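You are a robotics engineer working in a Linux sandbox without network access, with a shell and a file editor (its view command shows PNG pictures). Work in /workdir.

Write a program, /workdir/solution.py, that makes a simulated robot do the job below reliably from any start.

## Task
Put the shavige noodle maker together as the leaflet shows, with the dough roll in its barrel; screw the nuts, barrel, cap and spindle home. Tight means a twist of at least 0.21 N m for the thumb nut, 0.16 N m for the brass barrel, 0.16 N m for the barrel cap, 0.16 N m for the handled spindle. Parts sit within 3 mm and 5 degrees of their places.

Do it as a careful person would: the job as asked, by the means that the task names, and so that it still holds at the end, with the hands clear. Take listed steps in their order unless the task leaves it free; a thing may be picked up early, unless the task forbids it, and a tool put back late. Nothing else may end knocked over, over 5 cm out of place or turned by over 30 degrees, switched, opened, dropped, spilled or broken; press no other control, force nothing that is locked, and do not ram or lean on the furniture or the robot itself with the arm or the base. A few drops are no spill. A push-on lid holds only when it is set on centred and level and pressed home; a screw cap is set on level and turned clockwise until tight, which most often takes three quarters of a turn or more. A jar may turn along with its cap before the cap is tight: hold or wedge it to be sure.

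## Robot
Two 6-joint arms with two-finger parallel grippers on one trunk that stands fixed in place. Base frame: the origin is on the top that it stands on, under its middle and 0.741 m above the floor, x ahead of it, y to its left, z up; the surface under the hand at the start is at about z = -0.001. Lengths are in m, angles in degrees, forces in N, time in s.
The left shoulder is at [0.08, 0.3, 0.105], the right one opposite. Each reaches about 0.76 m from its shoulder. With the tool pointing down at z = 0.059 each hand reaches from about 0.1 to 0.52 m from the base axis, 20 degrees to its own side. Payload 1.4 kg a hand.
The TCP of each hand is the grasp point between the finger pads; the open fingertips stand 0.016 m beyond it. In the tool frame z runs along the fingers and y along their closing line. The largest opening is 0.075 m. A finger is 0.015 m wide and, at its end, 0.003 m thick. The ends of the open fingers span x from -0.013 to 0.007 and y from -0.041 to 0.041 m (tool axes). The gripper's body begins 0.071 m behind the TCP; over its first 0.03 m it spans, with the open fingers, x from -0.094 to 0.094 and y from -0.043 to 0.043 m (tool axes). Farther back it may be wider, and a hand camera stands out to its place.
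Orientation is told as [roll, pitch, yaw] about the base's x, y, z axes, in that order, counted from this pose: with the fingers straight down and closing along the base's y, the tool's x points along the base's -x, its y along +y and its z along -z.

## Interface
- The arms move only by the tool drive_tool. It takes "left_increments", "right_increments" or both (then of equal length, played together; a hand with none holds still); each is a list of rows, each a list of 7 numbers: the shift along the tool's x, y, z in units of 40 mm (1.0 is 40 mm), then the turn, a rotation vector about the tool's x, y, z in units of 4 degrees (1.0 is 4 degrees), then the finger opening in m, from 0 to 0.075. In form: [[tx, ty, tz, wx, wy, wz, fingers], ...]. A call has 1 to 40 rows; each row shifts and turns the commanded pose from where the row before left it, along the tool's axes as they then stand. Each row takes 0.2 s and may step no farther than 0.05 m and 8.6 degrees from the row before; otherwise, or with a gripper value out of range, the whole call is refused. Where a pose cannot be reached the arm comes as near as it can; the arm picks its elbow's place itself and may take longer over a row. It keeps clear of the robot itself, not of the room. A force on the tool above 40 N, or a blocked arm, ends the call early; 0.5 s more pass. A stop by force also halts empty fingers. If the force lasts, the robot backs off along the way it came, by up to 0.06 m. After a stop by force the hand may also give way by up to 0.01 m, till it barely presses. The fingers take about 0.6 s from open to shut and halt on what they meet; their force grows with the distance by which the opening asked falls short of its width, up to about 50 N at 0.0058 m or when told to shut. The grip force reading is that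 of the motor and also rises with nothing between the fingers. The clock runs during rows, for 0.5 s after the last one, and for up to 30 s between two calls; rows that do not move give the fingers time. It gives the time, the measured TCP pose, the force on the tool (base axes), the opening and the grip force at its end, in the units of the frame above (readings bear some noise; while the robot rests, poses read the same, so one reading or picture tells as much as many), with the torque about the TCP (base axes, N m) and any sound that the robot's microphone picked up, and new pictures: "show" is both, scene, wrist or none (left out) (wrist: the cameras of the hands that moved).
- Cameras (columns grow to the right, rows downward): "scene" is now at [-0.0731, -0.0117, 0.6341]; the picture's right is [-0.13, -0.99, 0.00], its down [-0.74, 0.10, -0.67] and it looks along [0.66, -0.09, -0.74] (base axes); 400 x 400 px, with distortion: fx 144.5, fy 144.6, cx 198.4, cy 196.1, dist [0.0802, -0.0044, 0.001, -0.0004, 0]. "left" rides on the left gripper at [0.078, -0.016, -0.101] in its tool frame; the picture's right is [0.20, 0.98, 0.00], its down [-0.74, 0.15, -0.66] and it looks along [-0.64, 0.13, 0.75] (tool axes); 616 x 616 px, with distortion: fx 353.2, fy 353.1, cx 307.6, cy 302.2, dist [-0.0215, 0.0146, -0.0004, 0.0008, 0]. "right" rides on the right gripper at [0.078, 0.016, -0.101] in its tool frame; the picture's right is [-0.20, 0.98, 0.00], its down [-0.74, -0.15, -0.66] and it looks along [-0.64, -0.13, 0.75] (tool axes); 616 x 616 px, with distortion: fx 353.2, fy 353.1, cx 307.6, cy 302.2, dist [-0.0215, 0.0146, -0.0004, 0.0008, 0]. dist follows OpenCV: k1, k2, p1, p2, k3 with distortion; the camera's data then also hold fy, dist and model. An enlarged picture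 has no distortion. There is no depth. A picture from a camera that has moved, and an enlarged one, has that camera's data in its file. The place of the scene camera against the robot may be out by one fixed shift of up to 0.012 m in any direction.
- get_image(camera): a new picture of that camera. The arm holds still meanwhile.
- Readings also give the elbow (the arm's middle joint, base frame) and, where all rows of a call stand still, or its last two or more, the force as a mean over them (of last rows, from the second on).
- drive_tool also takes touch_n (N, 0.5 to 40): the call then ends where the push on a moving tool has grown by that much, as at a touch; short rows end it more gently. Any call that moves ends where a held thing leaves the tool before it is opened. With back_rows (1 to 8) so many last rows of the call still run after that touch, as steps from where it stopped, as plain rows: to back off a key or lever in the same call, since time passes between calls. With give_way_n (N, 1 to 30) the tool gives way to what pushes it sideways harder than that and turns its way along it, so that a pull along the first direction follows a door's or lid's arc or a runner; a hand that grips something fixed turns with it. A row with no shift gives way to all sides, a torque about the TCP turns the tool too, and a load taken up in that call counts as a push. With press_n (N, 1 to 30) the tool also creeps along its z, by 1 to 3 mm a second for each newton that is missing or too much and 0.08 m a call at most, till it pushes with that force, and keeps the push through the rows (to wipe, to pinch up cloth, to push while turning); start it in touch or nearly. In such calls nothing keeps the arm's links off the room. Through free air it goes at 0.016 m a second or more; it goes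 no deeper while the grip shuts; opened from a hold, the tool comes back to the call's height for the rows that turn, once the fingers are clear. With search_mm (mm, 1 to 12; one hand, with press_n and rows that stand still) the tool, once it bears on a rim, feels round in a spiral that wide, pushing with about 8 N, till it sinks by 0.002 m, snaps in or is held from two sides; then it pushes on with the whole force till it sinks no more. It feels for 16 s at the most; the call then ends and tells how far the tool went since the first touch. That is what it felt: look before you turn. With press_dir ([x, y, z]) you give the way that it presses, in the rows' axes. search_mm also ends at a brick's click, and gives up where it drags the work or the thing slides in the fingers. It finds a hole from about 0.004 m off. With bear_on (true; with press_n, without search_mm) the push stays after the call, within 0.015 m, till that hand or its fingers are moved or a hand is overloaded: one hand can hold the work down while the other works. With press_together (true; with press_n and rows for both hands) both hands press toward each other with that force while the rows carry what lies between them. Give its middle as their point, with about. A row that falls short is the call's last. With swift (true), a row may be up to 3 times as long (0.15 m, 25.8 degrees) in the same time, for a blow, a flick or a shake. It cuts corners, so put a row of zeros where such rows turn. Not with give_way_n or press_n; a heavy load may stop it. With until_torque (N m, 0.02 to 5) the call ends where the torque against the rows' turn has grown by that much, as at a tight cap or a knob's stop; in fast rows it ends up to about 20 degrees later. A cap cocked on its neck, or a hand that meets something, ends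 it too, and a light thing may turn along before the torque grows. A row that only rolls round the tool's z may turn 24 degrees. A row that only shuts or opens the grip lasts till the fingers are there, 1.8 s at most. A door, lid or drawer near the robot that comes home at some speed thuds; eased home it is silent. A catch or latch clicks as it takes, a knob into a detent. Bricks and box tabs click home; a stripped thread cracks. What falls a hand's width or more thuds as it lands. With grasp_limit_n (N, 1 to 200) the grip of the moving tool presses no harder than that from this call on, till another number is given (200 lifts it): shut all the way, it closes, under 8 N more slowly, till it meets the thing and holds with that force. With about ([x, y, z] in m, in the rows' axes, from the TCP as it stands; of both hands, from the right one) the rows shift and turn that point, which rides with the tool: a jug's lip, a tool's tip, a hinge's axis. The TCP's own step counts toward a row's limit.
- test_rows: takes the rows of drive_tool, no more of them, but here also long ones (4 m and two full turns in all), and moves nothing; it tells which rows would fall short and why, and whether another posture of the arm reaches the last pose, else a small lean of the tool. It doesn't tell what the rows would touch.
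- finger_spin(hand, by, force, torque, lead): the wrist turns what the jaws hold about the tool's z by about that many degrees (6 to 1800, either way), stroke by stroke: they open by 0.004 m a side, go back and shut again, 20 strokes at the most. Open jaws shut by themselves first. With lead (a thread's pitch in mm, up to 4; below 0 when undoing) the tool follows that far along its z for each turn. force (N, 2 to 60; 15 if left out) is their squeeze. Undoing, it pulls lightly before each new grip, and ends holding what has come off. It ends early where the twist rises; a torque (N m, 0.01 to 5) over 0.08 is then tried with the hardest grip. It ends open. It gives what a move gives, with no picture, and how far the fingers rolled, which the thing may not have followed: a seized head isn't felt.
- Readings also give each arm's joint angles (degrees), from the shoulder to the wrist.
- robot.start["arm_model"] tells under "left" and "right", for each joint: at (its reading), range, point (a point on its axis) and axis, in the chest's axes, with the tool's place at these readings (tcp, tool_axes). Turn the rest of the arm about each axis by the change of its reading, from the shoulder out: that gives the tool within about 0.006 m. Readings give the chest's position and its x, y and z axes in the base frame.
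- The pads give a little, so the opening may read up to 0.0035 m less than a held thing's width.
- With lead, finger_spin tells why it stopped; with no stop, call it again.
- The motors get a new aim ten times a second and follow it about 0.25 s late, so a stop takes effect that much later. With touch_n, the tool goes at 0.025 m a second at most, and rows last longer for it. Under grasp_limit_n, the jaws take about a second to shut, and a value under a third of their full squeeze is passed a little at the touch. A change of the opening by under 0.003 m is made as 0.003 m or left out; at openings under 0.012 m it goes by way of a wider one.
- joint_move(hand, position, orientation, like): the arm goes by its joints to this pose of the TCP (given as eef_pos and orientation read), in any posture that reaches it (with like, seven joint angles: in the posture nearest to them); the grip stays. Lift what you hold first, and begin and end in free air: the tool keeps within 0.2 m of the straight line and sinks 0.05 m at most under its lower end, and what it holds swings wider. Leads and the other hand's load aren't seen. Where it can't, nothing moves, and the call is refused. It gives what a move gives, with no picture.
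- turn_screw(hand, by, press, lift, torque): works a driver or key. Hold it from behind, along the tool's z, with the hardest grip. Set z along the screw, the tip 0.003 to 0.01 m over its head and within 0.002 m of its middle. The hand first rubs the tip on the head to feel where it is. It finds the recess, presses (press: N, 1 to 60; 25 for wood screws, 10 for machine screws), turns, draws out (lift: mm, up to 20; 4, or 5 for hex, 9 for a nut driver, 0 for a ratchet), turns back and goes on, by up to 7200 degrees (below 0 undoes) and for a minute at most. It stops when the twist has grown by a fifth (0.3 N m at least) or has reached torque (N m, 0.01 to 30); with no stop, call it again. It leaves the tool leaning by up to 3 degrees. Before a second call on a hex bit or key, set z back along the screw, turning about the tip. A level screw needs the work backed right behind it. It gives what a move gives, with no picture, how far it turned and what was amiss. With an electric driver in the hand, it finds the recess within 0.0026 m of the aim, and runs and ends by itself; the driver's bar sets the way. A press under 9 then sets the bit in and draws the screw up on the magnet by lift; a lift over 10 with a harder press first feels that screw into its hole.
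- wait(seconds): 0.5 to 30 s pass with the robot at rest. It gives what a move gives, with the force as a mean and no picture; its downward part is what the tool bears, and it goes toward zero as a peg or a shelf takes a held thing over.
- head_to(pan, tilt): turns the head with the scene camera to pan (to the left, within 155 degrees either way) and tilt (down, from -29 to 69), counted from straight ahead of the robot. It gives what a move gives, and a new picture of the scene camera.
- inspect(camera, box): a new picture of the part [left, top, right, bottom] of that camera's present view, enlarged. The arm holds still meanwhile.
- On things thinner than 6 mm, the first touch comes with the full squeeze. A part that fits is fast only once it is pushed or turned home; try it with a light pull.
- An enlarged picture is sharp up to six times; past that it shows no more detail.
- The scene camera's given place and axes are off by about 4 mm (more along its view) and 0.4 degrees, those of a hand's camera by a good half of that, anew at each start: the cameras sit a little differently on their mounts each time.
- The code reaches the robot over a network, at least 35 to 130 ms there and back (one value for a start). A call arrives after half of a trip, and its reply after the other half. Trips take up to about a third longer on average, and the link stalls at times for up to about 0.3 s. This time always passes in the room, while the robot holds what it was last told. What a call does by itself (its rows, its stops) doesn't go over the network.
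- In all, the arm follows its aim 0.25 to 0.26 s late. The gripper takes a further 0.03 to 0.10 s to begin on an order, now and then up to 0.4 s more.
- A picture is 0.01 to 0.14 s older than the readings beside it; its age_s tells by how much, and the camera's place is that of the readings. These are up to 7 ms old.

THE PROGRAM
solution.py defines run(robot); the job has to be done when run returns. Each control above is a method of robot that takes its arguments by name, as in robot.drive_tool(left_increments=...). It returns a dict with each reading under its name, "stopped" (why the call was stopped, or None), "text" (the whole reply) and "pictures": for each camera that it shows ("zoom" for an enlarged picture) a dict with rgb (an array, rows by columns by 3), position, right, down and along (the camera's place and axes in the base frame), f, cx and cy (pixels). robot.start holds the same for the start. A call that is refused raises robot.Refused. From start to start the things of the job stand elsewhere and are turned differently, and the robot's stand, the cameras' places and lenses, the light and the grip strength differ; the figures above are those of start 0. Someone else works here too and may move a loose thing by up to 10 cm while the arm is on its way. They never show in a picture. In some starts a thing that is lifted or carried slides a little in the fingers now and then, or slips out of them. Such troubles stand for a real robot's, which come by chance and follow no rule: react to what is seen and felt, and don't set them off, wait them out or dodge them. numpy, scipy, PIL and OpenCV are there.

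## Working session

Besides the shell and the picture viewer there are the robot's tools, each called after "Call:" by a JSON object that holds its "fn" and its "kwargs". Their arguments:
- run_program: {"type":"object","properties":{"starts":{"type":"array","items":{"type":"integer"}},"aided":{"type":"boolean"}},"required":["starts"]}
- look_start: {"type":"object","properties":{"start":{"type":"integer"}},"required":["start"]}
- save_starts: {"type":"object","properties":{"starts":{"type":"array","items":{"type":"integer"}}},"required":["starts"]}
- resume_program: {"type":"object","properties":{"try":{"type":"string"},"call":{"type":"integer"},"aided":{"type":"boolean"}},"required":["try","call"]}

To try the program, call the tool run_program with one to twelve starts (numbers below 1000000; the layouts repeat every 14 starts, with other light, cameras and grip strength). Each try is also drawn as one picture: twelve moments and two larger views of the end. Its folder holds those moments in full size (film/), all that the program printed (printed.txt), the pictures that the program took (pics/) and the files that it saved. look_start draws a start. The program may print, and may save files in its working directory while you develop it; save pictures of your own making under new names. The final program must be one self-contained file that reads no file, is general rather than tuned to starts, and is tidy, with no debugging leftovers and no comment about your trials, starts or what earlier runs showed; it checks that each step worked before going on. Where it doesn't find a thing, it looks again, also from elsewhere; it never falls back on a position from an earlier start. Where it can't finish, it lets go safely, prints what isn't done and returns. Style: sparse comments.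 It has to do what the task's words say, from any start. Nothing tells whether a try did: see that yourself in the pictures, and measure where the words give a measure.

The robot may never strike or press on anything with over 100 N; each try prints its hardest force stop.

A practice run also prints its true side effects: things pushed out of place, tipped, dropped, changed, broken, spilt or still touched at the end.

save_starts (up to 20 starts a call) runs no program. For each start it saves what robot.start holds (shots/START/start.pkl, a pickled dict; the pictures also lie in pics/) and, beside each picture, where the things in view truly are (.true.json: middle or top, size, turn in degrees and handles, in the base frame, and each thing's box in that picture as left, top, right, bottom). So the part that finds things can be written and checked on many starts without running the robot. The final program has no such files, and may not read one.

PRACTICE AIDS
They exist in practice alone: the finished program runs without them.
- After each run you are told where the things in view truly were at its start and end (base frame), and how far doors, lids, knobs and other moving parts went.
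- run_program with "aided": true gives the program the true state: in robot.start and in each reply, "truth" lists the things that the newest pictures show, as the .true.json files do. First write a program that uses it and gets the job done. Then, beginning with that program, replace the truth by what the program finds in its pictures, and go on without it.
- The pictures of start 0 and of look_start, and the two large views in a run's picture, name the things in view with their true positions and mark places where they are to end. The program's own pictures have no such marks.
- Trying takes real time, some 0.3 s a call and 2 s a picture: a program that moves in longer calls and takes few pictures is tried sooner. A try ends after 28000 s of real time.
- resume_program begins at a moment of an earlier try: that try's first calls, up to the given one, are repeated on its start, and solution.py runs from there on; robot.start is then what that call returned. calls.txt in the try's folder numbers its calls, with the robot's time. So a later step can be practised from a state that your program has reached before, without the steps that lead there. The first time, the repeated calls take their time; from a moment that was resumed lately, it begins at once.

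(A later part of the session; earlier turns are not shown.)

```bash
cd /workdir && cat dev/g_arm.py dev/h_bench.py
```

```text
from f_body import *


def camera_pose(picture):
    return frame(picture["position"], rot(rotvec(np.array([picture[k] for k in ("right", "down", "along")]).T)))


def line(start, end, count=6):
    return np.array([nudged(start, s * gap(start, end)) for s in np.linspace(0, 1, count + 1)[1:]])


class Arm:
    """One arm. Angles and poses are true ones: the readings plus the offsets that the cameras found."""

    FRICTION = np.array([0.24, 0.55, 0.45, 0.55, 0.45, 0.36]) * DEG
    PLAY = np.array([0.14, 0.035, 0.025, 0.035, 0.03, 0.05]) * DEG
    JITTER = 0.18 * DEG

    def __init__(self, robot, side):
        start = robot.start
        self.robot, self.side, self.lens = robot, side, start["pictures"][side]
        self.chain = Chain(start["arm_model"][side], start["chest position"])
        self.offsets, self.links, self.load, self.ready = np.zeros(6), None, None, True
        self.read(start)
        self.mount = self.given_mount = inv(self.chain.forward(self.motors)) @ camera_pose(self.lens)
        self.hull = Hull(self.chain, self.mount[:3, 3])
        self.opening, self.gape, self.aim, self.adrift = min(self.width, OPEN), 0.0, self.motors, True
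        self.friction, self.bias = self.FRICTION, np.zeros(6)

    @property
    def q(self):
        return self.links + self.offsets + self.sag

    @property
    def tool(self):
        return self.chain.forward(self.q)

    def note(self, reading):
        self.motors = self.chain.inverse(self.chain.stand @ reading)
        self.links = np.clip(self.motors if self.links is None else self.links,
                             self.motors - self.PLAY, self.motors + self.PLAY)
        self.sag = self.chain.droop(self.links)

    def read(self, reply):
        axes = Rotation.from_euler("xyz", reply[self.side + "_orientation"], degrees=True).as_matrix() @ DOWN
        self.note(frame(reply[self.side + "_eef_pos"], axes))
        self.width, self.angles = reply[self.side + "_width"], reply[self.side + "_joint angles"]
        self.force = np.array(reply[self.side + "_contact_force"])
        self.torque = np.array(reply[self.side + "_ft_torque"])

    def regain_aim(self):
        """A stop leaves the commanded pose unknown; a joint move on the spot sets it anew."""
        pose = inv(self.chain.stand) @ self.chain.forward(self.motors)
        angles = Rotation.from_matrix(pose[:3, :3] @ DOWN).as_euler("xyz", degrees=True)
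        try:
            reply = self.robot.joint_move(hand=self.side, position=pose[:3, 3].tolist(), orientation=angles.tolist(),
                                          like=list(self.angles))
        except self.robot.Refused:
            return
        self.aim, self.adrift = self.motors, bool(reply["stopped"])
        self.read(reply)

    def send(self, aims, **options):
        """Command these motor angles, one for each row; tells whether a rise in torque ended the move."""
        poses = self.chain.forward(np.vstack([self.aim, aims]))
        steps = inv(poses[:-1]) @ poses[1:]
        rows = np.c_[steps[:, :3, 3] / 0.04, rotvec(steps[:, :3, :3]) / (4 * DEG), np.full(len(aims), self.opening)]
        for first in range(0, len(rows), 40):
            reply = self.robot.drive_tool(**{self.side + "_increments": rows[first:first + 40].tolist()}, **options)
            self.read(reply)
            if reply["stopped"]:
                self.aim, self.adrift = self.motors, True
                if "torque grew" in reply["stopped"]:
                    return True
                if "left the tool" in reply["stopped"]:
                    self.unload()
                raise Trouble(reply["stopped"])
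        self.aim = aims[-1]
        return False

    def follow(self, path, pace=1.0, free=True, **options):
        """Go through the joint angles of path, leading each joint by its friction."""
        path = np.vstack([self.q, path])
        if self.chain.margin(path[1:] - self.offsets).min() < 0:
            raise Trouble("a pose is out of reach")
        dense = np.vstack([path[:1]] + [np.linspace(a, b, 9)[1:] for a, b in zip(path, path[1:])])
        poses = self.chain.forward(dense)
        steps = inv(poses[:-1]) @ poses[1:]
        effort = np.maximum(norm(steps[:, :3, 3], axis=1) / 0.036, norm(rotvec(steps[:, :3, :3]), axis=1) / (7 * DEG))
        done = np.r_[0, np.cumsum(effort + 1e-9)] / pace
        count = int(done[-1] + 0.8 * min(done[-1], 1.25)) + 1
        shares = np.minimum(1, 0.5 + np.minimum(np.arange(count), np.arange(count)[::-1]))
        marks = np.r_[0, np.cumsum(shares)] / shares.sum() * done[-1]
        way = np.array([np.interp(marks, done, column) for column in dense.T]).T
        way -= self.offsets + self.chain.droop(way)
        lead, aims = np.zeros(6), []
        for before, after in zip(way, way[1:]):
            lead = np.clip(lead + (after - before) / (0.25 * DEG), -1, 1)
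            aim = after + self.bias + lead * (self.friction + self.PLAY)
            aims += self.rows_to(aims[-1] if aims else self.aim, aim, 3 if "swift" in options else 1)
        stopped = self.send(aims, **options)
        if free and abs(self.aim - self.motors).max() > 6 * DEG:
            self.aim, self.adrift = self.motors, True
            raise Trouble("the %s arm did not get where it was sent" % self.side)
        if free and pace < 0.6:
            self.learn(lead)
        return stopped

    def rows_to(self, start, end, stride=1):
        twist = gap(self.chain.forward(start), self.chain.forward(end)) / stride
        return list(np.linspace(start, end, int(max(norm(twist[:3]) / 0.048, norm(twist[3:]) / (8.4 * DEG))) + 2)[1:])

    def learn(self, lead):
        """Keep track of how far friction and a load hold the joints off their command."""
        surprise = (abs(lead) == 1) * (self.aim - self.motors - self.bias - lead * self.friction)
        self.friction = np.clip(self.friction + 0.08 * lead * surprise, 0.5 * self.FRICTION, 1.6 * self.FRICTION)
        if self.load:
            self.bias = self.bias + 0.3 * surprise

    def straight(self, pose, pace=1.0, free=True, **options):
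        return self.follow(self.chain.inverse(line(self.tool, pose)), pace, free, **options)

    def nudge(self, pose, twist, tolerance, free=True):
        """Move a pose that rides with the tool by a small twist, with as few joints as that takes."""
        ride = inv(self.tool) @ pose
        effect = np.array([gap(pose, T @ ride) for T in self.chain.forward(self.q + 1e-6 * np.eye(6))]).T
        effect, wanted = effect / 1e-6 / tolerance[:, None], twist / tolerance
        used = effect * (np.arange(1, 64)[:, None, None] >> np.arange(6) & 1)
        squares = np.swapaxes(used, 1, 2) @ used
        moves = np.linalg.solve(squares + np.eye(6) / (10 * DEG) ** 2, (wanted @ used)[..., None])
        cost = (((used @ moves)[..., 0] - wanted) ** 2).sum(1) + np.einsum("nii", squares) * (0.6 * self.JITTER) ** 2
        move = moves[cost.argmin(), :, 0]
        way = np.sign(move)
        strain = np.clip(way * (self.aim - self.motors - self.bias), 0.85 * self.friction,
                         (5 if free else 1.6) * self.friction)
        slack = way * self.PLAY - abs(way) * (self.motors - self.links)
        self.send(self.rows_to(self.aim, self.motors + self.bias + move + slack + way * strain))
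        if free:
            self.learn(way)

    def open(self, width):
        self.opening, self.gape = min(width, OPEN), 0.0
        self.send([self.aim])

    def shut(self, force):
        self.opening, self.gape = 0.0, max(self.opening, self.gape)
        self.send([self.aim], grasp_limit_n=force)

    def unload(self):
        part, self.load, self.bias = self.load, None, np.zeros(6)
        if part:
            part.pose, part.solids = self.tool @ part.grip, SHAPES[part.kind]
from g_arm import *


class Thing:
    def __init__(self, kind, pose):
        self.kind, self.solids, self.pose = kind, SHAPES[kind], pose
        self.skin, self.sure = SKINS[kind], True
        self.middle = (self.skin.max(0) + self.skin.min(0)) / 2 * Z
        self.reach = norm(self.skin - self.middle, axis=1).max()

    @property
    def centre(self):
        return apply(self.pose, self.middle)


SKINS = {kind: np.vstack([s.skin(6 * MM) for s in solids]) for kind, solids in SHAPES.items()}
HULLS = {kind: [p[ConvexHull(p).vertices] for p in (s.skin(3 * MM) for s in solids)] for kind, solids in SHAPES.items()}
PERIODS = {"base": 120, "collar": 120, "spindle": 180}


class Bench:
    """What is known of the table and the things on it, and the ways of the arms among them."""

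    FAR = 0.03
    CELL = 0.008

    def __init__(self, robot):
        self.robot, self.table = robot, 0.0
        self.arms = [Arm(robot, side) for side in ("left", "right")]
        self.plates = [Thing("plate", frame(arm.chain.points[0] * (1, 1, 0))) for arm in self.arms]
        self.things, self.clutter, self.corner = list(self.plates), np.ones((2, 2, 2)), np.zeros(3)
        self.lens, self.scene_fix = robot.start["pictures"]["scene"], np.eye(4)

    def room(self, balls, skip=()):
        """For each set of balls, how far it keeps from the things, counted up to FAR."""
        flat, owner = balls.reshape(-1, 4), np.repeat(np.arange(len(balls)), balls.shape[1])
        room = ndimage.map_coordinates(self.clutter, (flat[:, :3] - self.corner).T / self.CELL, order=1, mode="nearest")
        room, low, high = (room - flat[:, 3]).reshape(len(balls), -1).min(1, initial=self.FAR), flat.min(0), flat.max(0)
        for thing in self.things:
            centre, reach = thing.centre, thing.reach + self.FAR
            if thing in skip or norm(np.clip(centre, low[:3], high[:3]) - centre) > reach + high[3]:
                continue
            near = np.flatnonzero(abs(flat[:, 2] - centre[2]) < reach + flat[:, 3])
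            near = near[norm(flat[near, :3] - centre, axis=1) < reach + flat[near, 3]]
            local = apply(inv(thing.pose), flat[near, :3]) + Z * 0.006 * (thing.kind == "saucer")
            for solid in thing.solids:
                np.minimum.at(room, owner[near], solid.distance(local) - flat[near, 3])
        return room

    def clearance(self, arm, q, hand, skip=(), alone=False):
        """For each row of joint angles, the least distance to anything; the fingertips may come closer to the table."""
        result, other = np.full(len(q), -1.0), self.arms[arm is self.arms[0]]
        fixed = [POLE] + other.hull.balls(other.q, other.hull.hand(other.width)[::-9])[:1 if alone else 6]
        reached = np.flatnonzero(arm.chain.margin(q - arm.offsets) > 1.5 * DEG)
        for rows in np.array_split(reached, len(reached) // 64 + 1) if len(reached) else ():
            links = arm.hull.balls(q[rows], hand)
            balls = np.concatenate(links[2:], 1)
            outer = np.concatenate(links[3:5] + [links[5][:, hand[:, 3] > 2 * MM], links[5][:, ::12]], 1)
            heights = balls[..., 2] - balls[..., 3] - self.table
            heights[:, -len(hand):] += 0.006 * (norm(hand[:, :3], axis=1) < 0.05)
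            result[rows] = np.min([self.room(balls, skip), heights.min(1),
                                   apart(outer, np.concatenate(links[:2], 1)) + 0.004,
                                   apart(np.concatenate([links[2], outer], 1), np.vstack(fixed)) + 0.004], 0)
        return result

    def hand(self, arm):
        """The balls of a hand with what it holds."""
        balls = arm.hull.hand(arm.width if arm.load else arm.opening)
        if arm.load:
            balls = np.vstack([balls, np.insert(apply(arm.load.grip, arm.load.skin[::3]), 3, 2 * MM, 1)])
        return balls

    def route(self, arm, goal):
        """Joint angles to pass on the way to goal, keeping well clear but for the two ends."""
        hand, skip = self.hand(arm), [arm.load]
        if arm.chain.margin(goal - arm.offsets) < 1.5 * DEG:
            raise Trouble("a pose is out of reach")
        ends = np.array([arm.q, goal])
        places, slack = arm.chain.forward(ends)[:, :3, 3], self.clearance(arm, ends, hand, skip)

        def passable(q):
            points = arm.chain.forward(q)[:, :3, 3]
            away = norm(points[:, None] - places, axis=2)
            good = points[:, 2] > np.minimum(self.table + 0.11, (places[:, 2] - 0.02 + 0.6 * away).min(1))
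            need = np.minimum(0.022, (slack - 0.003 + 0.15 * away).min(1))
            good[good] = self.clearance(arm, q[good], hand, skip) >= need[good]
            return good

        def joined(a, b):
            way = np.linspace(a, b, int(norm((b - a) * [1, 1, 1, .6, .6, .4]) / (2.5 * DEG)) + 2)
            return passable(way[3::7]).all() and passable(way).all()

        if joined(*ends):
            return ends[1:]
        trees, rng = [[ends[:1]], [ends[1:]]], np.random.default_rng(0)
        vias = np.array([arm.chain.raised(q, height) for height in (0.04, 0.1, 0.18) for q in ends])
        for scale in (10, 20, 30, 45, 60, 60):
            vias = vias[passable(vias) & (abs(arm.chain.inverse(arm.chain.forward(vias)) - vias).max(1) < 1e-3)]
            for via in vias[:14]:
                ways = [next((np.vstack([way, via]) for way in sorted(tree, key=lambda w: norm(w[-1] - via))[:4]
                              if joined(way[-1], via)), None) for tree in trees]
                if all(way is not None for way in ways):
                    way = [*ways[0], *ways[1][-2::-1]]
                    for k in range(len(way) - 2, 0, -1):
                        if len(way) > 3 and joined(way[k - 1], way[k + 1]):
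                            del way[k]
                    return way[1:]
                for tree, way in zip(trees, ways):
                    tree += [] if way is None else [way]
            vias = np.linspace(*ends, 80) + rng.normal(0, scale * DEG, (80, 6)) * [.6, 1, 1, 1, .5, .5]
            vias = vias[norm(vias[:, None] - ends, axis=2).sum(1).argsort()]
        raise Trouble("no clear way for the %s arm" % arm.side)

    def travel(self, arm, goal):
        if arm.adrift:
            arm.regain_aim()
        arm.follow(self.route(arm, goal))

    def escape(self, arm, tool, least=5):
        """Joint angles, a centimetre apart, that lead from a tool pose out into the open."""
        start, back, options = arm.chain.inverse(tool), -tool[:3, 2], []
        if np.isnan(start).any():
            raise Trouble("a pose is out of reach")
        for direction in (Z, unit(Z + back), back, unit(back * (1, 1, 0.1))):
            way = [start]
            for _ in range(12):
                q = arm.chain.inverse(shifted(arm.chain.forward(way[-1]), 0.01 * direction))
                way.append(q if arm.chain.margin(q - arm.offsets) > 3 * DEG else arm.chain.raised(way[-1], 0.01))
            room = self.clearance(arm, np.array(way), self.hand(arm), [arm.load])
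            end = least + np.minimum(room[least:], 0.012).argmax()
            loss = np.maximum(min(room[0], 0.004) - room[:end + 1], 0).sum() + 0.2 * max(0.012 - room[end], 0)
            options.append((loss, way[:end + 1]))
            if loss < 0.5 * MM:
                break
        return min(options, key=lambda option: option[0])[1]

    def close_in(self, arm, tool, least=5):
        way = self.escape(arm, tool, least)
        if abs(way[-1] - arm.q).max() > 6 * DEG:
            self.travel(arm, way[-1])
        arm.follow(way[::-1], 0.45)

    def withdraw(self, arm):
        arm.follow(self.escape(arm, arm.tool)[1:], 0.5)

    def camera(self, arm):
        return arm.tool @ arm.mount if arm else self.scene_fix @ camera_pose(self.lens)

    def raw_pixels(self, arm, points):
        lens, c = arm.lens if arm else self.lens, apply(inv(self.camera(arm)), points)
        x = np.clip(c[:, :2] / np.maximum(c[:, 2:], 0.01), -2, 2)
        r2 = (x ** 2).sum(1, keepdims=True)
        return x * (1 + lens["dist"][0] * r2 + lens["dist"][1] * r2 ** 2) * lens["f"] + [lens["cx"], lens["cy"]]

    def look(self, arm, points):
        """An enlarged view of the points, by the camera of that arm or, for None, the scene camera."""
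        size = len((arm.lens if arm else self.lens)["rgb"])
        u = np.clip(self.raw_pixels(arm, points), 0, size)
        half = max(np.ptp(u, axis=0).max() / 2, size / 12)
        middle = np.clip((u.max(0) + u.min(0)) / 2, half, size - half)
        corners = [int(round(v)) for v in np.r_[middle - half, middle + half]]
        picture = self.robot.inspect(camera=arm.side if arm else "scene", box=corners)["pictures"]["zoom"]
        if arm:
            arm.note(camera_pose(picture) @ inv(arm.given_mount))
        pose = self.camera(arm) if arm else self.scene_fix @ camera_pose(picture)
        return View(picture["rgb"], picture["f"], (picture["cx"], picture["cy"]), pose,
                    gripper(arm.tool, arm.width) if arm else [])
```

```bash
cd /workdir && cat dev/i_sight.py dev/j_find.py dev/k_survey.py
```

```text
from h_bench import *


def around(things, margin):
    points = np.vstack([apply(thing.pose, thing.skin[::5]) for thing in things])
    return np.vstack([points + margin * axis for axis in np.vstack([np.eye(3), -np.eye(3)])])


def in_line(eye, a, b):
    rays = np.array([a.centre, b.centre]) - eye
    return norm(unit(rays[0]) - unit(rays[1])) < ((a.reach, b.reach) / norm(rays, axis=1)).sum()


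class Sight(Bench):
    """Measuring things with the cameras, and the arms' errors with them."""

    def __init__(self, robot):
        super().__init__(robot)
        self.built, self.sightings, self.fingers = [], [], {}

    @property
    def base(self):
        return self.built[0]

    def match(self, thing, view, prior, guesses=(), anchor=None):
        """Fit a thing near any of the guesses or, without them, from where it is thought to be; nothing is moved."""
        eye = view.pose[:3, 3]
        view = view.behind([(t.solids, t.pose) for t in self.things if t is not thing and in_line(eye, t, thing)])
        if not len(guesses):
            return Fit(thing.solids, thing.pose if anchor is None else anchor, prior, [view], start=thing.pose)
        scale = view.f / norm(thing.centre - eye) * np.sqrt(prior[:2, :2].max())
        return locate(thing.solids, guesses, prior, [view], int(np.clip(scale / 7, 2, 8)))

    def shift(self, things, pose):
        change = pose @ inv(things[0].pose)
        for thing in things:
            thing.pose = change @ thing.pose

    def viewpoints(self, arm, point, near, far, lowest, count=600):
        """Joint angles from which the hand's camera has the point well in its picture."""
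        rng = np.random.default_rng(1)
        yaw = heading(point - arm.chain.points[0]) + rng.uniform(-110, 110, count) * DEG
        axes = grip_axes(yaw, rng.uniform(-20, 45, count) * DEG) @ rot(np.outer(rng.uniform(-30, 30, count) * DEG, X))
        seen = apply(arm.mount, np.outer(rng.uniform(near, far, count), unit(np.array([0, -0.42, 1]))))
        poses = frame(point - np.einsum("nij,nj->ni", axes, seen), axes)
        q = arm.chain.inverse(poses[poses[:, 2, 3] > self.table + lowest])
        q = q[arm.chain.margin(q) > 7 * DEG]
        return q[self.clearance(arm, q, self.hand(arm), [arm.load]) >= self.FAR]

    def sight_base(self, arm, view, prior):
        fit = self.match(self.base, view, prior, [self.base.pose])
        self.debug("base", view, [self.base], fit)
        if fit.score < 0.5 or fit.seen < 0.4:
            return False
        scatter = inv(fit.info + inv(spread(30, 10))) + spread(0.4, 0.15)
        self.sightings.append((arm, arm.links + arm.sag if arm else None, inv(self.camera(arm)) @ fit.pose,
                               inv(np.linalg.cholesky(scatter))))
        self.reconcile()
        return True

    def sight_fingers(self, arm):
        view = self.look(arm, apply(arm.tool, np.array(box((-25, 12), (-50, 50), (-15, 22))) * MM))
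        view.screens, tip = [], arm.tool @ frame(TIP)
        fit = locate([Group(*body) for body in gripper(frame(-TIP), arm.width)[:2]], [tip], spread(3, 0.2), [view])
        self.log("fingers", fit.score, apply(inv(tip), fit.pose[:3, 3]) / MM)
        if fit.score > 0.5:
            self.fingers.setdefault(arm, []).append(apply(inv(view.pose), fit.pose[:3, 3]))

    def reconcile(self):
        """Solve for the poses of base, scene camera and arms, the joints' offsets and the cameras' mounts."""
        arm_sizes = [np.array([12, 5, 3, 0.4, 0.8, 0.5]) * TWIST, np.array([0, 0.4, 0.6, 2.5, 2, 2]) * DEG,
                     np.array([2.3, 2, 2.5, 0.2, 0.2, 0.2]) * TWIST]
        sizes = np.array([(30, 30, 30, 0, 0, 6) * TWIST, (6, 6, 6, 0.3, 0.3, 0.3) * TWIST] + 2 * arm_sizes)
        base, scene = frame(self.base.pose[:3, 3], rot(Z * heading(self.base.pose[:3, 0]))), camera_pose(self.lens)

        def misses(x):
            twists = x.reshape(sizes.shape) * sizes
            self.base.pose, self.scene_fix = nudged(base, twists[0]), nudged(scene, twists[1]) @ inv(scene)
            for arm, (stand, offsets, mount) in zip(self.arms, (twists[2:5], twists[5:])):
                arm.offsets, arm.mount = offsets, nudged(arm.given_mount, mount)
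                arm.chain.stand = nudged(frame(arm.chain.points[0]), stand) @ frame(-arm.chain.points[0])
            cameras = {None: iter([self.scene_fix @ scene] * len(self.sightings))}
            for arm in {s[0] for s in self.sightings} - {None}:
                q = np.array([s[1] for s in self.sightings if s[0] is arm]) + arm.offsets
                cameras[arm] = iter(arm.chain.forward(q) @ arm.mount)
            return np.concatenate([x] + [weight @ gap(self.base.pose, next(cameras[arm]) @ seen)
                                         for arm, _, seen, weight in self.sightings]
                                  + [(apply(arm.mount, np.median(tips, 0)) - TIP) / (0.3 * MM)
                                     for arm, tips in self.fingers.items()])

        left = misses(least_squares(misses, np.zeros(sizes.size), method="lm", xtol=1e-4).x)
        self.log("reconcile", left[48:48 + 6 * len(self.sightings)].reshape(-1, 6).std(0), self.base.pose[:3, 3] / MM)
        self.table = self.base.pose[2, 3]
        for plate, arm in zip(self.plates, self.arms):
            plate.pose = arm.chain.stand @ frame(arm.chain.points[0] * (1, 1, 0))

    def calibrate(self, arm):
        choices = self.viewpoints(arm, self.base.centre - 0.02 * Z, 0.21, 0.5, 0.15, 1500)
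        visited, good = [], 0
        while good < 8 and len(visited) < min(14, len(choices)):
            novelty = norm(choices[:, None] - (visited or [arm.q]), axis=2).min(1)
            visited.append(choices[novelty.argmax() if visited else novelty.argmin()])
            self.travel(arm, visited[-1])
            if len(self.fingers.get(arm, ())) < 5:
                self.sight_fingers(arm)
            shift = 13 if good < 2 else 6
            good += self.sight_base(arm, self.look(arm, around([self.base], 2 * shift * MM)), spread(shift, shift / 4))
        arm.ready = good >= 4
        self.log(arm.side, "offsets", arm.offsets / DEG, "mount", gap(arm.given_mount, arm.mount)[:3] / MM)
from i_sight import *

# Number, colour of the main body and least score of a fit, in the order of the search.
LOOKS = {"base": (1, "grey", 0.5), "saucer": (1, "blue", 0.3), "collar": (1, "warm", 0.4), "barrel": (1, "warm", 0.5),
         "cap": (1, "warm", 0.5), "holder": (1, "warm", 0.45), "spindle": (1, "warm", 0.28), "leg": (3, "warm", 0.55),
         "piston": (1, "warm", 0.71), "cup": (1, "grey", 0.6), "dough": (1, "pale", 0.7), "sieve": (1, "grey", 0.72),
         "nut": (3, "grey", 0.68)}
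# The tilts, other than upright, at which a part can lie on the table.
TILTS = {"cup": (90, 180), "leg": (90,), "collar": (180,), "nut": (47, 90, 180), "sieve": (90, 180),
         "barrel": (94, 180), "dough": (90,), "piston": (90, 142, 180), "cap": (90, 136, 180), "spindle": (90, 180)}
FLAT = ("plate", "saucer")


def resting(kind, tilt, yaw):
    R = rot(Z * yaw * DEG) @ rot(Y * tilt * DEG) @ rot(Z * 90 * DEG * (kind == "spindle"))
    return frame(-Z * (SKINS[kind] @ R[2]).min(), R)


class Plan(View):
    """Pictures taken from one place, redrawn as if the camera looked straight down, a millimetre to the pixel."""

    CORNER = np.array([-0.03, -1.0])
    SIZE = (800, 2000)

    def __init__(self, eye, table):
        self.table, self.pose = table, frame(eye, np.array([Y, X, -Z]).T)
        self.f, self.centre = (eye[2] - table) / MM, (eye[:2] - self.CORNER)[::-1] / MM
        self.rgb, self.valid = np.zeros(self.SIZE + (3,), np.uint8), np.zeros(self.SIZE, bool)

    def paste(self, view, clear):
        square = np.float32([(0, 0), (1, 0), (1, 1), (0, 1)]) * 20 + len(view.rgb) / 2
        warp = cv2.getPerspectiveTransform(square, np.float32(self.project(view.on_plane(square, self.table))))
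        inside = cv2.warpPerspective(np.full(view.rgb.shape[:2], 255, np.uint8), warp, self.SIZE[::-1]) == 255
        new = inside & clear & ~self.valid
        ahead = self.on_plane(np.argwhere(new)[:, ::-1], self.table) - view.pose[:3, 3]
        new[new] = ahead @ view.pose[:3, 2] > 0
        self.rgb[new], self.valid[new] = cv2.warpPerspective(view.rgb, warp, self.SIZE[::-1])[new], True

    def finish(self):
        """Sort the pixels by how they differ from the bare table around them."""
        View.__init__(self, self.rgb, self.f, self.centre, self.pose, valid=ndimage.binary_erosion(self.valid, None, 3))
        tones = cv2.transform(np.log(cv2.GaussianBlur(np.float32(self.rgb), (0, 0), 1.0) + 6),
                              np.array([(1 / 3, 1 / 3, 1 / 3), (1, 0, -1), (0.5, -1, 0.5)]))
        tones -= np.median(tones[::4, ::4][self.valid[::4, ::4]], 0)
        for blur, limit in ((20, 0.4), (8, 0.2)):
            bare = np.float32(self.valid & (abs(tones) < (limit, 0.15, 0.08)).all(2))[::4, ::4]
            ground = cv2.GaussianBlur(tones[::4, ::4] * bare[..., None], (0, 0), blur)
            tones -= cv2.resize(ground / (cv2.GaussianBlur(bare, (0, 0), blur)[..., None] + 0.02), self.SIZE[::-1])
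        light, warmth, tint = np.moveaxis(tones * self.valid[..., None], 2, 0)
        self.colours = {"warm": warmth > 0.42, "blue": warmth < -0.14, "grey": (warmth < 0.42) & (abs(tint) < 0.25),
                        "pale": (light > 0.12) & (warmth < 0.42) & (abs(tint) < 0.25)}
        self.covered = (light > 0.25) | (light < -0.8) | (abs(warmth) > 0.25) | (abs(tint) > 0.2)
        self.rims = cv2.morphologyEx(np.uint8(self.covered | (light > 0.16)), cv2.MORPH_CLOSE, np.ones((5, 5))) > 0
        solid = cv2.dilate(np.uint8(self.rims), np.ones((4, 4)))[::4, ::4]
        solid = np.uint8(ndimage.binary_fill_holes(np.pad(solid, ((0, 40), (0, 0)), "edge")))
        core = cv2.morphologyEx(solid, cv2.MORPH_OPEN, np.ones((33, 33)))
        self.core, self.large = (cv2.resize(mask[:-40], self.SIZE[::-1]) > 0
                                 for mask in (core, cv2.dilate(core, np.ones((15, 15))) & solid))
        return self

    def at(self, mask, points):
        u, v = np.moveaxis(np.round(self.project(points)).astype(int), -1, 0)
        return mask[np.clip(v, 0, self.SIZE[0] - 1), np.clip(u, 0, self.SIZE[1] - 1)]

    def silhouette(self, things, margin):
        mask = np.zeros(self.SIZE, np.uint8)
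        for thing in things:
            for hull in HULLS[thing.kind]:
                rim = cv2.convexHull(np.int32(self.project(apply(thing.pose, hull)) + 0.5))
                cv2.polylines(cv2.fillConvexPoly(mask, rim, 1), [rim], True, 1, 2 * margin)
        return mask > 0

    def sweep(self, solids, pose, shifts):
        """How well the outline of a body lies on edges, for each of the level shifts."""
        bare = copy.copy(self)
        bare.valid = np.broadcast_to(True, self.SIZE)
        line, maps = Outline(solids, shifted(pose, shifts.mean(0)), bare), self.edge_maps(3)
        steps, score = np.float32(shifts - shifts.mean(0))[:, :2].T, np.zeros(len(shifts))
        for points, keep in ((30, len(shifts)), (200, len(shifts) // 20 + 20)):
            pick, best = slice(None, None, len(line.weights) // points + 1), np.argsort(-score)[:keep]
            where = np.int32((np.float32(line.flow[pick, :, :2]) @ steps[:, best] + np.float32(line.pixels[pick, :, None])) / 3 + 1.5)
            hits = maps.take((line.bins[pick, None] * maps.shape[1] + where[:, 1]) * maps.shape[2] + where[:, 0], mode="clip")
            score[:] = 0
            score[best] = line.weights[pick] @ hits / (line.weights[pick].sum() + 0.1)
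        return score

    def candidates(self, kind, known, tumbled):
        """Fits of that kind of thing wherever its colour shows, the best first."""
        colour, solids, eye = LOOKS[kind][1], SHAPES[kind], self.pose[:3, 3]
        free = self.valid & ~self.large & ~self.silhouette([t for t in known if t.kind not in FLAT + ("base",) * tumbled], 2)
        mask, showing = self.colours[colour] & free, self.covered | self.colours["pale"]
        stray = showing & free & ~self.silhouette(known, 3)
        own, anything = (np.where(free, np.float32(m), 0.6) for m in (mask, showing))
        body, skin = (p[::len(p) // 60 + 1] for p in (solids[0].skin(6 * MM), SKINS[kind]))

        def likeness(pose, shifts=np.zeros(3)):
            a, b = (self.at(m, apply(pose, p) + shifts[..., None, :]).mean(-1) for m, p in ((own, body), (anything, skin)))
            return np.minimum(1, a / 0.55) * (np.minimum(1, b / 0.85) ** 2 if colour == "warm" else 1)

        spots, starts = 3 * np.argwhere(ndimage.binary_dilation(mask[::3, ::3], None, 7 if kind in PERIODS else 2)), []
        for tilt in (0,) + TILTS.get(kind, ())[:9 if tumbled else kind in ("barrel", "spindle")]:
            for yaw in range(0, 360 if tilt % 180 else PERIODS.get(kind, 1), 8):
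                rest = shifted(resting(kind, tilt, yaw), Z * self.table)
                middle = apply(rest, skin.mean(0))
                shifts = self.on_plane(spots[:, ::-1], middle[2]) - middle
                tiles = spots // (400 if kind == "base" else 200 if tilt or kind in PERIODS else 100) @ [1, 8]
                for group in (shifts[tiles == tile] for tile in np.unique(tiles)):
                    score = self.sweep(solids, rest, group)
                    score[score > 0] *= likeness(rest, group[score > 0])
                    for _ in range(3):
                        starts.append((score.max(), shifted(rest, group[score.argmax()])))
                        score[norm(group - group[score.argmax()], axis=1) < 0.012] = 0
        fits = []
        for _, start in sorted(starts, key=lambda s: -s[0])[:60]:
            thing = Thing(kind, start)
            if len(fits) > 24 or any(norm(gap(start, f.pose) / TWIST) < 9 for f in fits):
                continue
            view = self.behind([(t.solids, t.pose) for t in known if t.kind not in FLAT and in_line(eye, t, thing)])
            turn = 6 * (kind in PERIODS or abs(start[2, 2]) < 0.9)
            fit = Fit(solids, start, spread(9 if kind == "base" else (4, 4, 2), (1.5, 1.5, turn)), [view], (3, 2, 1.4, 0.8))
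            thing.pose = fit.pose
            rim = self.silhouette([thing], 4) & ~self.silhouette([thing], 2)
            fit.score *= likeness(fit.pose) * min(1, fit.seen / 0.6) * min(1, 1.2 - stray[rim].sum() / (rim.sum() + 1))
            fit.score *= 1 if start[2, 2] > 0.9 else 0.95
            fits.append(fit)
        return sorted(fits, key=lambda fit: -fit.score)
from j_find import *


class Survey(Sight):
    """Finding the parts, and mapping whatever else stands on the table."""

    def __init__(self, robot):
        super().__init__(robot)
        self.plan, self.refuted = None, []

    def park(self, arm, outward=128):
        posture = np.array([-outward, 32, 38, 80, 90, 0]) * DEG
        if abs(arm.q - posture).max() > 6 * DEG:
            self.travel(arm, posture)

    def make_way(self, arm):
        self.park(self.arms[arm is self.arms[0]])

    def unshaded(self, plan, holder=None):
        """The pixels that the robot itself does not hide."""
        mask, rays = np.ones(plan.SIZE, np.uint8), unit(np.array(box(*[(-1, 0, 1)] * 3), float))
        groups = [(POLE[:2] if holder is None else POLE, 0.012)]
        for arm in self.arms:
            *links, hand = arm.hull.balls(arm.q, arm.hull.hand(arm.width))
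            groups += [(np.vstack(links), 0.014), (hand, 0.005) if arm is holder else (hand[::-3], 0.018)]
        for balls, margin in groups:
            for rim in balls[:, None, :3] + (balls[:, None, 3:] + margin) * rays:
                if rim[:, 2].max() < plan.pose[2, 3] - 0.02:
                    cv2.fillConvexPoly(mask, cv2.convexHull(np.int32(plan.project(rim))), 0)
        return mask > 0

    def overview(self):
        """Piece the table together from the scene camera while the arms stand aside."""
        plan, size = Plan(self.camera(None)[:3, 3], self.table), len(self.lens["rgb"])
        cells = plan.on_plane(np.mgrid[5:plan.SIZE[1]:10, 5:plan.SIZE[0]:10].T.reshape(-1, 2), self.table)
        pixels = self.raw_pixels(None, cells)
        reach = np.min([norm(cells - arm.chain.points[0], axis=1) for arm in self.arms], 0)
        wanted, tiles = (reach < 0.76) & (abs(pixels / size - 0.5).max(1) < 0.49), pixels // (size / 6.4) @ [1, 8]
        for inward in (None, *self.arms):
            for arm in sorted(self.arms, key=lambda a: a is inward):
                self.park(arm, -45 if arm is inward else 128)
            clear = self.unshaded(plan)
            todo = wanted & (clear & ~plan.valid)[5::10, 5::10].ravel()
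            for tile in np.unique(tiles[todo]):
                if (todo & (tiles == tile)).sum() > 8:
                    plan.paste(self.look(None, cells[todo & (tiles == tile)]), clear)
        self.plan = plan.finish()
        return plan

    def hover(self, point, slant):
        """Bring the nearer hand that gets there to where it sees the point from about that far off the vertical."""
        for arm in sorted(self.arms, key=lambda a: (not a.ready, norm(a.chain.points[0] - point))):
            self.make_way(arm)
            arm.opening = OPEN
            choices = self.viewpoints(arm, point, 0.24 - 0.08 * slant, 0.42 - 0.15 * slant, 0.12)
            if len(choices):
                eyes = (arm.chain.forward(choices) @ arm.mount)[:, :3, 3]
                self.travel(arm, choices[abs(np.arccos(unit(eyes - point)[:, 2]) - slant).argmin()])
                return arm
        return None

    def glance(self, point):
        """The table around a point, from above."""
        arm = self.hover(point, 0)
        if not arm:
            return None
        view = self.look(arm, point + np.array(box((-0.17, 0.17), (-0.17, 0.17), (0,))))
        plan = Plan(view.pose[:3, 3], self.table)
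        plan.paste(view, self.unshaded(plan, arm))
        return plan.finish()

    def missing(self, kinds):
        return [kind for kind in kinds if sum(t.kind == kind for t in self.things) < LOOKS[kind][0]]

    def lose(self, thing):
        self.things.remove(thing)
        self.refuted.append(thing)

    def take_stock(self, plan, kinds):
        for kind in self.missing(kinds):
            found, tumbled = [], any(t.kind == kind for t in self.refuted)
            for fit in plan.candidates(kind, self.things, tumbled):
                thing = Thing(kind, fit.pose)
                doubts = sum(t.kind == kind and norm(t.centre - thing.centre) < 0.012
                             and t.pose[:3, 2] @ fit.pose[:3, 2] > 0.9 for t in self.refuted)
                found.append((fit.score * 0.9 ** doubts, thing))
            for score, thing in sorted(found, key=lambda f: -f[0]):
                if (score > LOOKS[kind][2] and self.missing([kind])
                        and all(norm(t.centre - thing.centre) > 0.02 for t in self.things if t.kind == kind)):
                    self.log("found", kind, score, thing.centre / MM, thing.pose[:3, 2])
                    self.things.append(thing)
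                    if kind == "base":
                        self.built.append(thing)
                        self.table = plan.table = thing.pose[2, 3]
                    for holder in (t for t in self.things if t.kind == "holder" and kind == "spindle"):
                        if norm(holder.pose[:2, 3] - thing.centre[:2]) < 0.02:
                            thing.pose[:3, 3] = apply(holder.pose, 6 * MM * Z)
        self.debug_plan(plan)

    def map_clutter(self):
        """Distances to all else that the overview shows: small things are taken as low, large ones as leaning back."""
        plan, known = self.plan, self.plan.silhouette(self.things, 11)
        plan.rims &= ~known
        small = ndimage.binary_fill_holes(plan.rims & ~plan.large) & ~known
        small = cv2.morphologyEx(np.uint8(small), cv2.MORPH_OPEN, np.ones((9, 9))) > 0
        self.corner = np.r_[plan.CORNER, self.table]
        cells = self.corner + self.CELL * np.moveaxis(np.mgrid[:100, :250, :40], 0, -1)
        heights = cells[..., 2] - self.table
        depth = self.CELL * plan.at(plan.core, cells[:, :, :1]).cumsum(0)
        standing = np.logical_and.accumulate(plan.at(plan.large | ~plan.valid, cells), 2) & (heights < 2.5 * depth)
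        taken = standing | plan.at(small, cells) & (heights < 0.045) & ~plan.at(known, cells[:, :, :1])
        taken[-1] = True
        self.clutter = np.float32(ndimage.distance_transform_edt(~taken) - 0.4) * self.CELL

    def seek(self, kinds, near=None, afresh=True):
        """Look for what is missing: where it was lost, over the whole table, then place by place from the hands."""
        blind = [(0.14, -0.42), (0.14, 0.42), (0.1, 0)]
        grid = [(x, y) for x in (0.45, 0.25, 0.6, 0.06) for y in (-0.12, -0.36, 0.12, -0.6, 0.36, 0.6)]
        for place in ([] if near is None else [near[:2]]) + [None] * afresh + blind + grid:
            plan = self.missing(kinds) and (self.overview() if place is None else self.glance(np.r_[place, self.table]))
            if plan:
                self.take_stock(plan, LOOKS)
                self.map_clutter()
        if self.missing(kinds):
            raise Trouble("no %s is to be found" % self.missing(kinds)[0])
```

```bash
cd /workdir && cat dev/l_plan.py dev/m_hands.py
```

```text
from k_survey import *

# Where a part can be held: how far the fingertips reach from its top and from its bottom, and its width there (mm).
HANDLE = (25, 37, 16.6)
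BANDS = {"cup": [(17, 13, 62)], "leg": [(30, 30, 24)], "collar": [(10.5, 19, 49)], "nut": [(4, 13.5, 27)],
         "sieve": [(6, 9, 41)], "barrel": [(30, 45, 49), (3, 12, 58.6)], "dough": [(23, 13, 38)],
         "piston": [(15.5, 25, 14), (3, 14, 41)], "cap": [(6, 20, 58.6)],
         "spindle": [(58, 72, 20), (33, 47, 12), (16, 32, 12), HANDLE]}
PAD = np.array([-1, 0, 8]) * MM
GAP = 0.014


def spins(step, end=360):
    return frame(R=rot(np.outer(np.arange(0, end, step) * DEG, Z)))


def grasp(band, yaw, lean):
    """Tool poses in the frame of a part."""
    axes, pad = grip_axes(*np.broadcast_arrays(yaw, lean)), PAD + Z * 3.5 * MM * (band[2] < 13 or band is HANDLE)
    tips = axes[..., 2, :] @ (FINGERS[1][0].corners[:4] - pad).T
    height = np.where(axes[..., 2, 2] < 0.01, band[0] * MM - tips.min(-1), band[1] * MM - tips.max(-1))
    return frame(np.multiply.outer(height, Z) - axes @ pad, axes)


class Holds:
    """All the ways to hold one kind of part, with a cost for how little of it the pads touch."""

    def __init__(self, kind, hull):
        def depth(points):
            return -np.min([solid.distance(points) for solid in SHAPES[kind]], 0)

        axis, rows = np.outer(np.arange(0.25, 80, 0.5) * MM, (0, 0, 1, 0)), []
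        for band in BANDS[kind]:
            width, mount = band[2] * MM, ACROSS if band is HANDLE else np.eye(4)
            yaw, lean = np.mgrid[0:360 if band is HANDLE else PERIODS.get(kind, 1):15, -180:180:7.5].reshape(2, -1)
            tools, core = mount @ grasp(band, yaw * DEG, lean * DEG), carried(mount, axis)
            touch = ((FINGERS[1][0].distance(carried(inv(tools), core)[..., :3] + Y * MM) < 0)
                     & (depth(core[:, :3] + tools[:, None, :3, 1] * (width / 2 - 0.8 * MM)) > 0)).sum(1) / 2
            balls = carried(tools, hull.hand(width + 4 * MM))
            good = (touch > 1) & ((depth(balls[..., :3]) + balls[..., 3]).max(1) < 0)
            rows.append((tools[good], np.full(good.sum(), width), 25 / touch[good] ** 2 + 3 * (band != BANDS[kind][0])))
        self.tools, self.widths, self.costs = map(np.concatenate, zip(*rows))


class Station:
    """Poses of a part that are as good as each other, and what each hold costs each arm there."""

    def __init__(self, poses, costs):
        self.poses, self.costs, self.best = poses, costs, costs.min(1)

    def pose(self, side, hold):
        return self.poses[self.costs[side, :, hold].argmin()]


class Planner(Survey):
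    """Choosing hands and holds, with stops on the table where a single hold will not do."""

    STOP = 10.0

    def __init__(self, robot):
        super().__init__(robot)
        self.holds, self.shunned = {kind: Holds(kind, self.arms[0].hull) for kind in BANDS}, []

    def awkwardness(self, arm, tools, width, lift, skip):
        """The cost of reaching each tool pose and rising from it; infinite where that cannot be done."""
        cost, hand = np.full(tools.shape[:-2], np.inf), arm.hull.hand(min(width + GAP, OPEN))
        rind = hand[ConvexHull(hand[:, :3]).vertices]
        able = (tools[..., 2, :3] @ rind[:, :3].T - rind[:, 3]).min(-1) + tools[..., 2, 3] > self.table - 0.003
        if not (arm.ready and able.any()):
            return cost
        tools = tools[able]
        out = (tools[:, :3, 3] - arm.chain.points[0]) * (1, 1, 0)
        q = arm.chain.inverse(np.array([tools, shifted(tools, Z * lift), shifted(tools, 0.03 * out)]))
        margin = arm.chain.margin(q - arm.offsets) / DEG
        margin = np.where(margin[2] > 0, margin[:2].min(0), -1)
        room = np.where(margin > 3, self.FAR, -1.0)
        for level in q[:2]:
            room[room > 0] = np.minimum(room[room > 0], self.clearance(arm, level[room > 0], hand, skip, True))
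        total = (16 * np.exp(-abs(room) / 0.002) + 10 * np.exp((3 - margin) / 3.5) + (norm(out, axis=1) / 0.5) ** 4
                 + 6 * (1 + tools[:, 2, 2]) + (tools[:, 2, 1] / 0.2) ** 2
                 + ((q[0, :, 4] / DEG - 90) / 45) ** 2 + (q[0, :, 5] / DEG / 110) ** 2)
        for tool in self.shunned:
            total += 5 * (abs((tools - tool)[:, :3] / (0.35, 0.35, 0.35, 0.03)).max((1, 2)) < 1)
        cost[able] = np.where(room > 0, total, np.inf)
        return cost

    def station(self, kind, poses, lift=0.03, skip=()):
        holds = self.holds[kind]
        costs = np.zeros((2, len(poses), len(holds.tools)))
        for side, arm in enumerate(self.arms):
            for width in np.unique(holds.widths):
                alike = holds.widths == width
                costs[side][:, alike] = self.awkwardness(arm, poses[:, None] @ holds.tools[alike], width, lift, skip)
        return Station(poses, costs)

    def rest(self, part, pose):
        return self.station(part.kind, pose @ spins(PERIODS.get(part.kind, 10)), skip=[part])

    def free_spots(self, part):
        """A roomy place on the table for each arm and one for both, not far from the part."""
        spots = np.array(box(np.arange(0.14, 0.55, 0.015), np.arange(-0.7, 0.7, 0.015), [self.table]))
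        spots = spots[self.plan.at(self.plan.valid, spots)]
        room = self.room(np.insert(spots + 0.01 * Z, 3, 0.075, 1)[:, None], [part])
        off = np.array([(norm(spots - arm.chain.points[0], axis=1) - 0.38) ** 2 for arm in self.arms])
        worth = room - 0.04 * norm(spots - part.centre, axis=1) - 2.5 * np.vstack([off, off.max(0)])
        return spots[np.unique(np.where(room > part.reach - 0.065, worth, worth - 1).argmax(1))]

    def stops(self, part, tilts):
        """Stations on the table at which a part can be left and taken anew."""
        poses = [resting(part.kind, tilt, yaw) for tilt in tilts
                 for yaw in range(0, 360 if tilt % 180 else PERIODS.get(part.kind, 1), 20)]
        return [self.rest(part, shifted(pose, spot - apply(pose, part.middle) * (1, 1, 0)))
                for spot in self.free_spots(part) for pose in poses]

    def next_move(self, part, start, goal):
        """The arm's number, the hold and the station for the first stage of the cheapest way to the goal."""
        costs, stations = self.holds[part.kind].costs, [goal]
        firm = [0] * (part.kind != "spindle") + [t for t in TILTS[part.kind] if abs(t - 90) < 9]
        for tilts, enough in (([], self.STOP + 3 + (costs + goal.best).min()), (firm, np.inf), ([100], np.inf)):
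            stations += self.stops(part, tilts) if tilts else []
            table = np.array([station.best for station in stations])
            onward = np.r_[0, np.full(len(stations) - 1, np.inf)]
            for _ in range(4):
                arrival = table + onward[:, None, None]
                onward = np.r_[0, self.STOP + (table[1:] + costs + arrival.min(0)).min((1, 2), initial=np.inf)]
            total = start.best + costs + arrival
            if total.min() < enough:
                index, side, hold = np.unravel_index(total.argmin(), total.shape)
                self.log("move", part.kind, "stop" if index else "goal", side, "lean", np.arctan2(-self.holds[part.kind].tools[hold][2, 0], -self.holds[part.kind].tools[hold][2, 2]) / DEG, self.holds[part.kind].widths[hold] / MM, "cost", start.best[side, hold], costs[hold], table[index, side, hold], onward[index])
                return side, hold, stations[index]
        raise Trouble("no hand can bring the %s to its place" % part.kind)
from l_plan import *

SQUEEZE = {"cup": 15, "leg": 25, "collar": 40, "nut": 25, "sieve": 20, "barrel": 40, "dough": 3.5, "piston": 20,
           "cap": 40, "spindle": 40}


def tilt(pose):
    return norm(swing(pose[:3, 2], Z))


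def grips(arm, part, width):
    return width - (9 if part.kind == "dough" else 5) * MM < arm.width < width + 3 * MM


class Hands(Planner):
    """Picking parts up, setting them down and fitting them, guided by the hands' cameras."""

    def check(self, arm, part, shift):
        """Measure a part anew; tells whether it is still there."""
        view = self.look(arm, around([part], (3 * shift + 4) * MM))
        turn = 4 * (part.kind in PERIODS or abs(part.pose[2, 2]) < 0.9)
        guesses = [turned(part.pose, part.centre, Z * yaw * DEG) for yaw in {0, -1.5 * turn, 1.5 * turn}]
        fit = self.match(part, view, spread((shift, shift, 2), (2, 2, turn)), guesses)
        self.debug("check", view, [part], fit)
        part.sure = fit.score > (0.35 if part.kind == "spindle" else 0.5)
        if part.sure:
            part.pose = fit.pose
        return part.sure

    def pick(self, arm, part, number):
        hold, width = self.holds[part.kind].tools[number], self.holds[part.kind].widths[number]
        self.make_way(arm)
        arm.opening = min(width + GAP, OPEN)
        self.shunned.append(part.pose @ hold)
        self.travel(arm, self.escape(arm, part.pose @ hold)[-1])
        if not self.check(arm, part, 6):
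            raise Trouble("the %s is not where it was" % part.kind)
        if self.clearance(arm, arm.chain.inverse(part.pose @ hold)[None], self.hand(arm), [part]) < -MM:
            raise Trouble("no room to take the %s that way" % part.kind)
        self.close_in(arm, part.pose @ hold)
        self.check(arm, part, 2)
        for _ in range(4):
            miss = gap(arm.tool, part.pose @ hold)
            self.log("miss", miss / TWIST)
            if norm(miss[:3] / (1.5, 1.5, 1)) < MM:
                break
            arm.nudge(arm.tool, miss, (0.9, 0.9, 0.6, 1.5, 1.5, 1.5) * TWIST)
        part.sure = False
        arm.shut(SQUEEZE[part.kind])
        self.log("shut", arm.width / MM)
        if not grips(arm, part, width):
            raise Trouble("the fingers did not close on the %s" % part.kind)
        arm.load, part.hold, part.width, part.anchor, part.grip = part, number, width, inv(hold), inv(hold)
        if part.kind == "dough":
            squash = np.outer(hold[:3, 1], hold[:3, 1]) * (1 - (arm.width + 1.8 * MM) / width)
            part.solids = [Group(part.solids, frame(R=np.eye(3) - squash))]
        self.withdraw(arm)

    def release(self, arm):
        width = arm.load.width
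        arm.unload()
        arm.open(width + GAP)
        self.withdraw(arm)

    def track_load(self, arm, view, search):
        """Measure how the held part sits: the pads keep it centred, but it may shift and swivel between them."""
        part, pad, closing = arm.load, apply(arm.tool, PAD), arm.tool[:3, 1]
        part.pose, anchor = arm.tool @ part.grip, arm.tool @ part.anchor
        axis = arm.tool[:3, 2] if part.kind == "spindle" else anchor[:3, 2]
        effect = np.kron(np.eye(2), np.array([np.cross(closing, axis), closing, axis]).T)
        effect[:3, 3:] = np.cross(effect[:3, :3].T, anchor[:3, 3] - pad).T
        prior = effect @ spread((2.5, 0.5, 2.5), (4 if part.kind == "spindle" else 0.8, 4, 3 * (part.kind in PERIODS))) @ effect.T
        fit = self.match(part, view, prior, [part.pose] * search, anchor)
        if fit.score < 0.55:
            guesses = [turned(anchor, pad, closing * swivel * DEG) @ frame(R=rot(Z * spin * DEG))
                       for swivel in range(-18, 19, 6) for spin in (range(-12, 13, 4) if part.kind in PERIODS else [0])]
            fit = max(fit, self.match(part, view, 1.5 * prior, guesses), key=lambda f: f.score)
        self.debug("held", view, [part], fit)
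        if fit.score < 0.3 or not grips(arm, part, part.width):
            raise Trouble("the %s does not show in the hand" % part.kind)
        part.pose, part.grip = fit.pose, inv(arm.tool) @ fit.pose

    def level(self):
        return frame(np.r_[self.base.pose[:2, 3], self.table], rot(Z * heading(self.base.pose[:3, 0])))

    def track_work(self, guide, view, shift):
        """Measure where the work stands, by one of its parts."""
        anchor = self.level() @ inv(self.base.pose) @ guide.pose
        fit = self.match(guide, view, spread((shift, shift, 1.3), (0.3, 0.3, 0.5)), [anchor] * (shift > 1), anchor)
        self.debug("target", view, [guide], fit)
        self.base.sure = fit.score > 0.35
        if not self.base.sure:
            raise Trouble("the %s is not where it was" % guide.kind)
        self.shift(self.built, fit.pose @ inv(guide.pose) @ self.base.pose)

    def compare(self, arm, guide, shift):
        """Measure the held part and the one it is to meet in one picture."""
        arm.load.pose = arm.tool @ arm.load.grip
        view = self.look(arm, around([arm.load, guide], (3 * shift + 3) * MM))
        self.track_load(arm, view, shift > 1)
        self.track_work(guide, view, shift)

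    def miss(self, arm, goal):
        part = arm.load
        part.pose = arm.tool @ part.grip
        miss = gap(part.pose, goal)
        if part.kind != "collar":
            miss[3:] = swing(part.pose[:3, 2], goal[:3, 2])
        return miss

    def bring(self, arm, goal, pace, free):
        twist = self.miss(arm, goal)
        arm.straight(nudged(arm.load.pose, twist) @ inv(arm.load.grip), pace, free)

    def align(self, arm, guide, place):
        """Bring the held part to a place given in the frame of the guide."""
        tolerance = (0.45, 0.45, 1.5, 1.2, 1.2, 0.45 if arm.load.kind == "collar" else 20) * TWIST
        for attempt in range(14):
            self.compare(arm, guide, 1)
            miss = self.miss(arm, guide.pose @ place)
            self.log("align", miss / TWIST)
            if norm(miss / tolerance) < 1.6 + 0.1 * attempt:
                return
            arm.nudge(arm.load.pose, miss, tolerance)
        raise Trouble("the %s will not line up" % arm.load.kind)

    def enter(self, arm, guide, place, depth):
        """Dip the held part below a place at the mouth; tells whether it went in."""
        for attempt in range(3):
            miss = self.miss(arm, guide.pose @ place) * (1, 1, 1, 0, 0, 0)
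            miss[2] -= depth
            arm.nudge(arm.load.pose, miss, (0.4, 0.4, 1, 2.5, 2.5, 2) * TWIST, False)
            self.compare(arm, guide, 1)
            miss = self.miss(arm, guide.pose @ place)
            self.log("enter", miss / TWIST, arm.force)
            if miss[2] > 0.5 * depth and norm(miss[:2]) < 3 * MM:
                return True
        return False

    def insert(self, arm, guide, seat, mouth, let_go):
        """Lower the held part through the mouth and let go of it, at these heights over its seat."""
        part, seat = arm.load, inv(guide.pose) @ seat

        def over(height):
            return guide.pose @ shifted(seat, Z * height)

        self.shunned.append(over(let_go + 3 * MM) @ inv(part.grip))
        self.travel(arm, self.escape(arm, over(mouth + 0.008) @ inv(part.grip), 1)[-1])
        self.compare(arm, guide, 3)
        self.close_in(arm, over(mouth + 0.004) @ inv(part.grip), 1)
        for attempt in range(4):
            self.align(arm, guide, shifted(seat, Z * (mouth + 0.003)))
            if self.enter(arm, guide, shifted(seat, Z * mouth), min(mouth - let_go + MM, 0.005)):
                break
            self.bring(arm, over(mouth + 0.005), 0.3, False)
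        else:
            raise Trouble("the %s does not go in" % part.kind)
        self.bring(arm, over(let_go - (4 if part.kind == "piston" else 1) * MM), 0.3, False)
        self.log("lowered", self.miss(arm, over(let_go)) / TWIST, arm.force)
        for _ in range(3 * (part.kind == "dough")):
            miss = self.miss(arm, over(let_go))
            if norm(miss[:2]) > MM:
                arm.nudge(part.pose, miss, (0.5, 0.5, 2, 1.2, 1.2, 20) * TWIST)
        if part.kind == "spindle":
            twists = frame(R=rot(np.outer(np.arange(1, 7) * -5 * DEG, Z)))
            tools = nudged(part.pose, self.miss(arm, over(let_go - 2 * MM))) @ twists @ inv(part.grip)
            arm.follow(arm.chain.inverse(tools), 0.5, False)
        self.release(arm)

    def set_down(self, arm, pose):
        """Put the held part on the table, making up for its swivel in the fingers as far as there is room."""
        part = arm.load
        self.shunned.append(pose @ inv(part.anchor))
        self.travel(arm, self.escape(arm, pose @ inv(part.anchor), 4)[-1])
        part.pose = arm.tool @ part.grip
        self.track_load(arm, self.look(arm, around([part], 0.012)), True)
        poses = line(pose @ inv(part.anchor) @ part.grip, pose, 6)[::-1]
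        poses[:, 2, 3] = self.table - (poses[:, 2, :3] @ part.skin.T).min(1)
        q = arm.chain.inverse(poses @ inv(part.grip))
        best = poses[np.minimum(self.clearance(arm, q, arm.hull.hand(arm.width), [part]), MM).argmax()]
        self.close_in(arm, best @ inv(part.grip), 3)
        miss = gap(arm.tool @ part.grip, shifted(best, -1.5 * MM * Z))
        self.log("set down", miss / TWIST)
        if miss[2] < -MM:
            arm.nudge(arm.tool @ part.grip, miss * (0, 0, 1, 0, 0, 0), TWIST, False)
        self.release(arm)
        part.pose = pose
        self.check(arm, part, 6)
```

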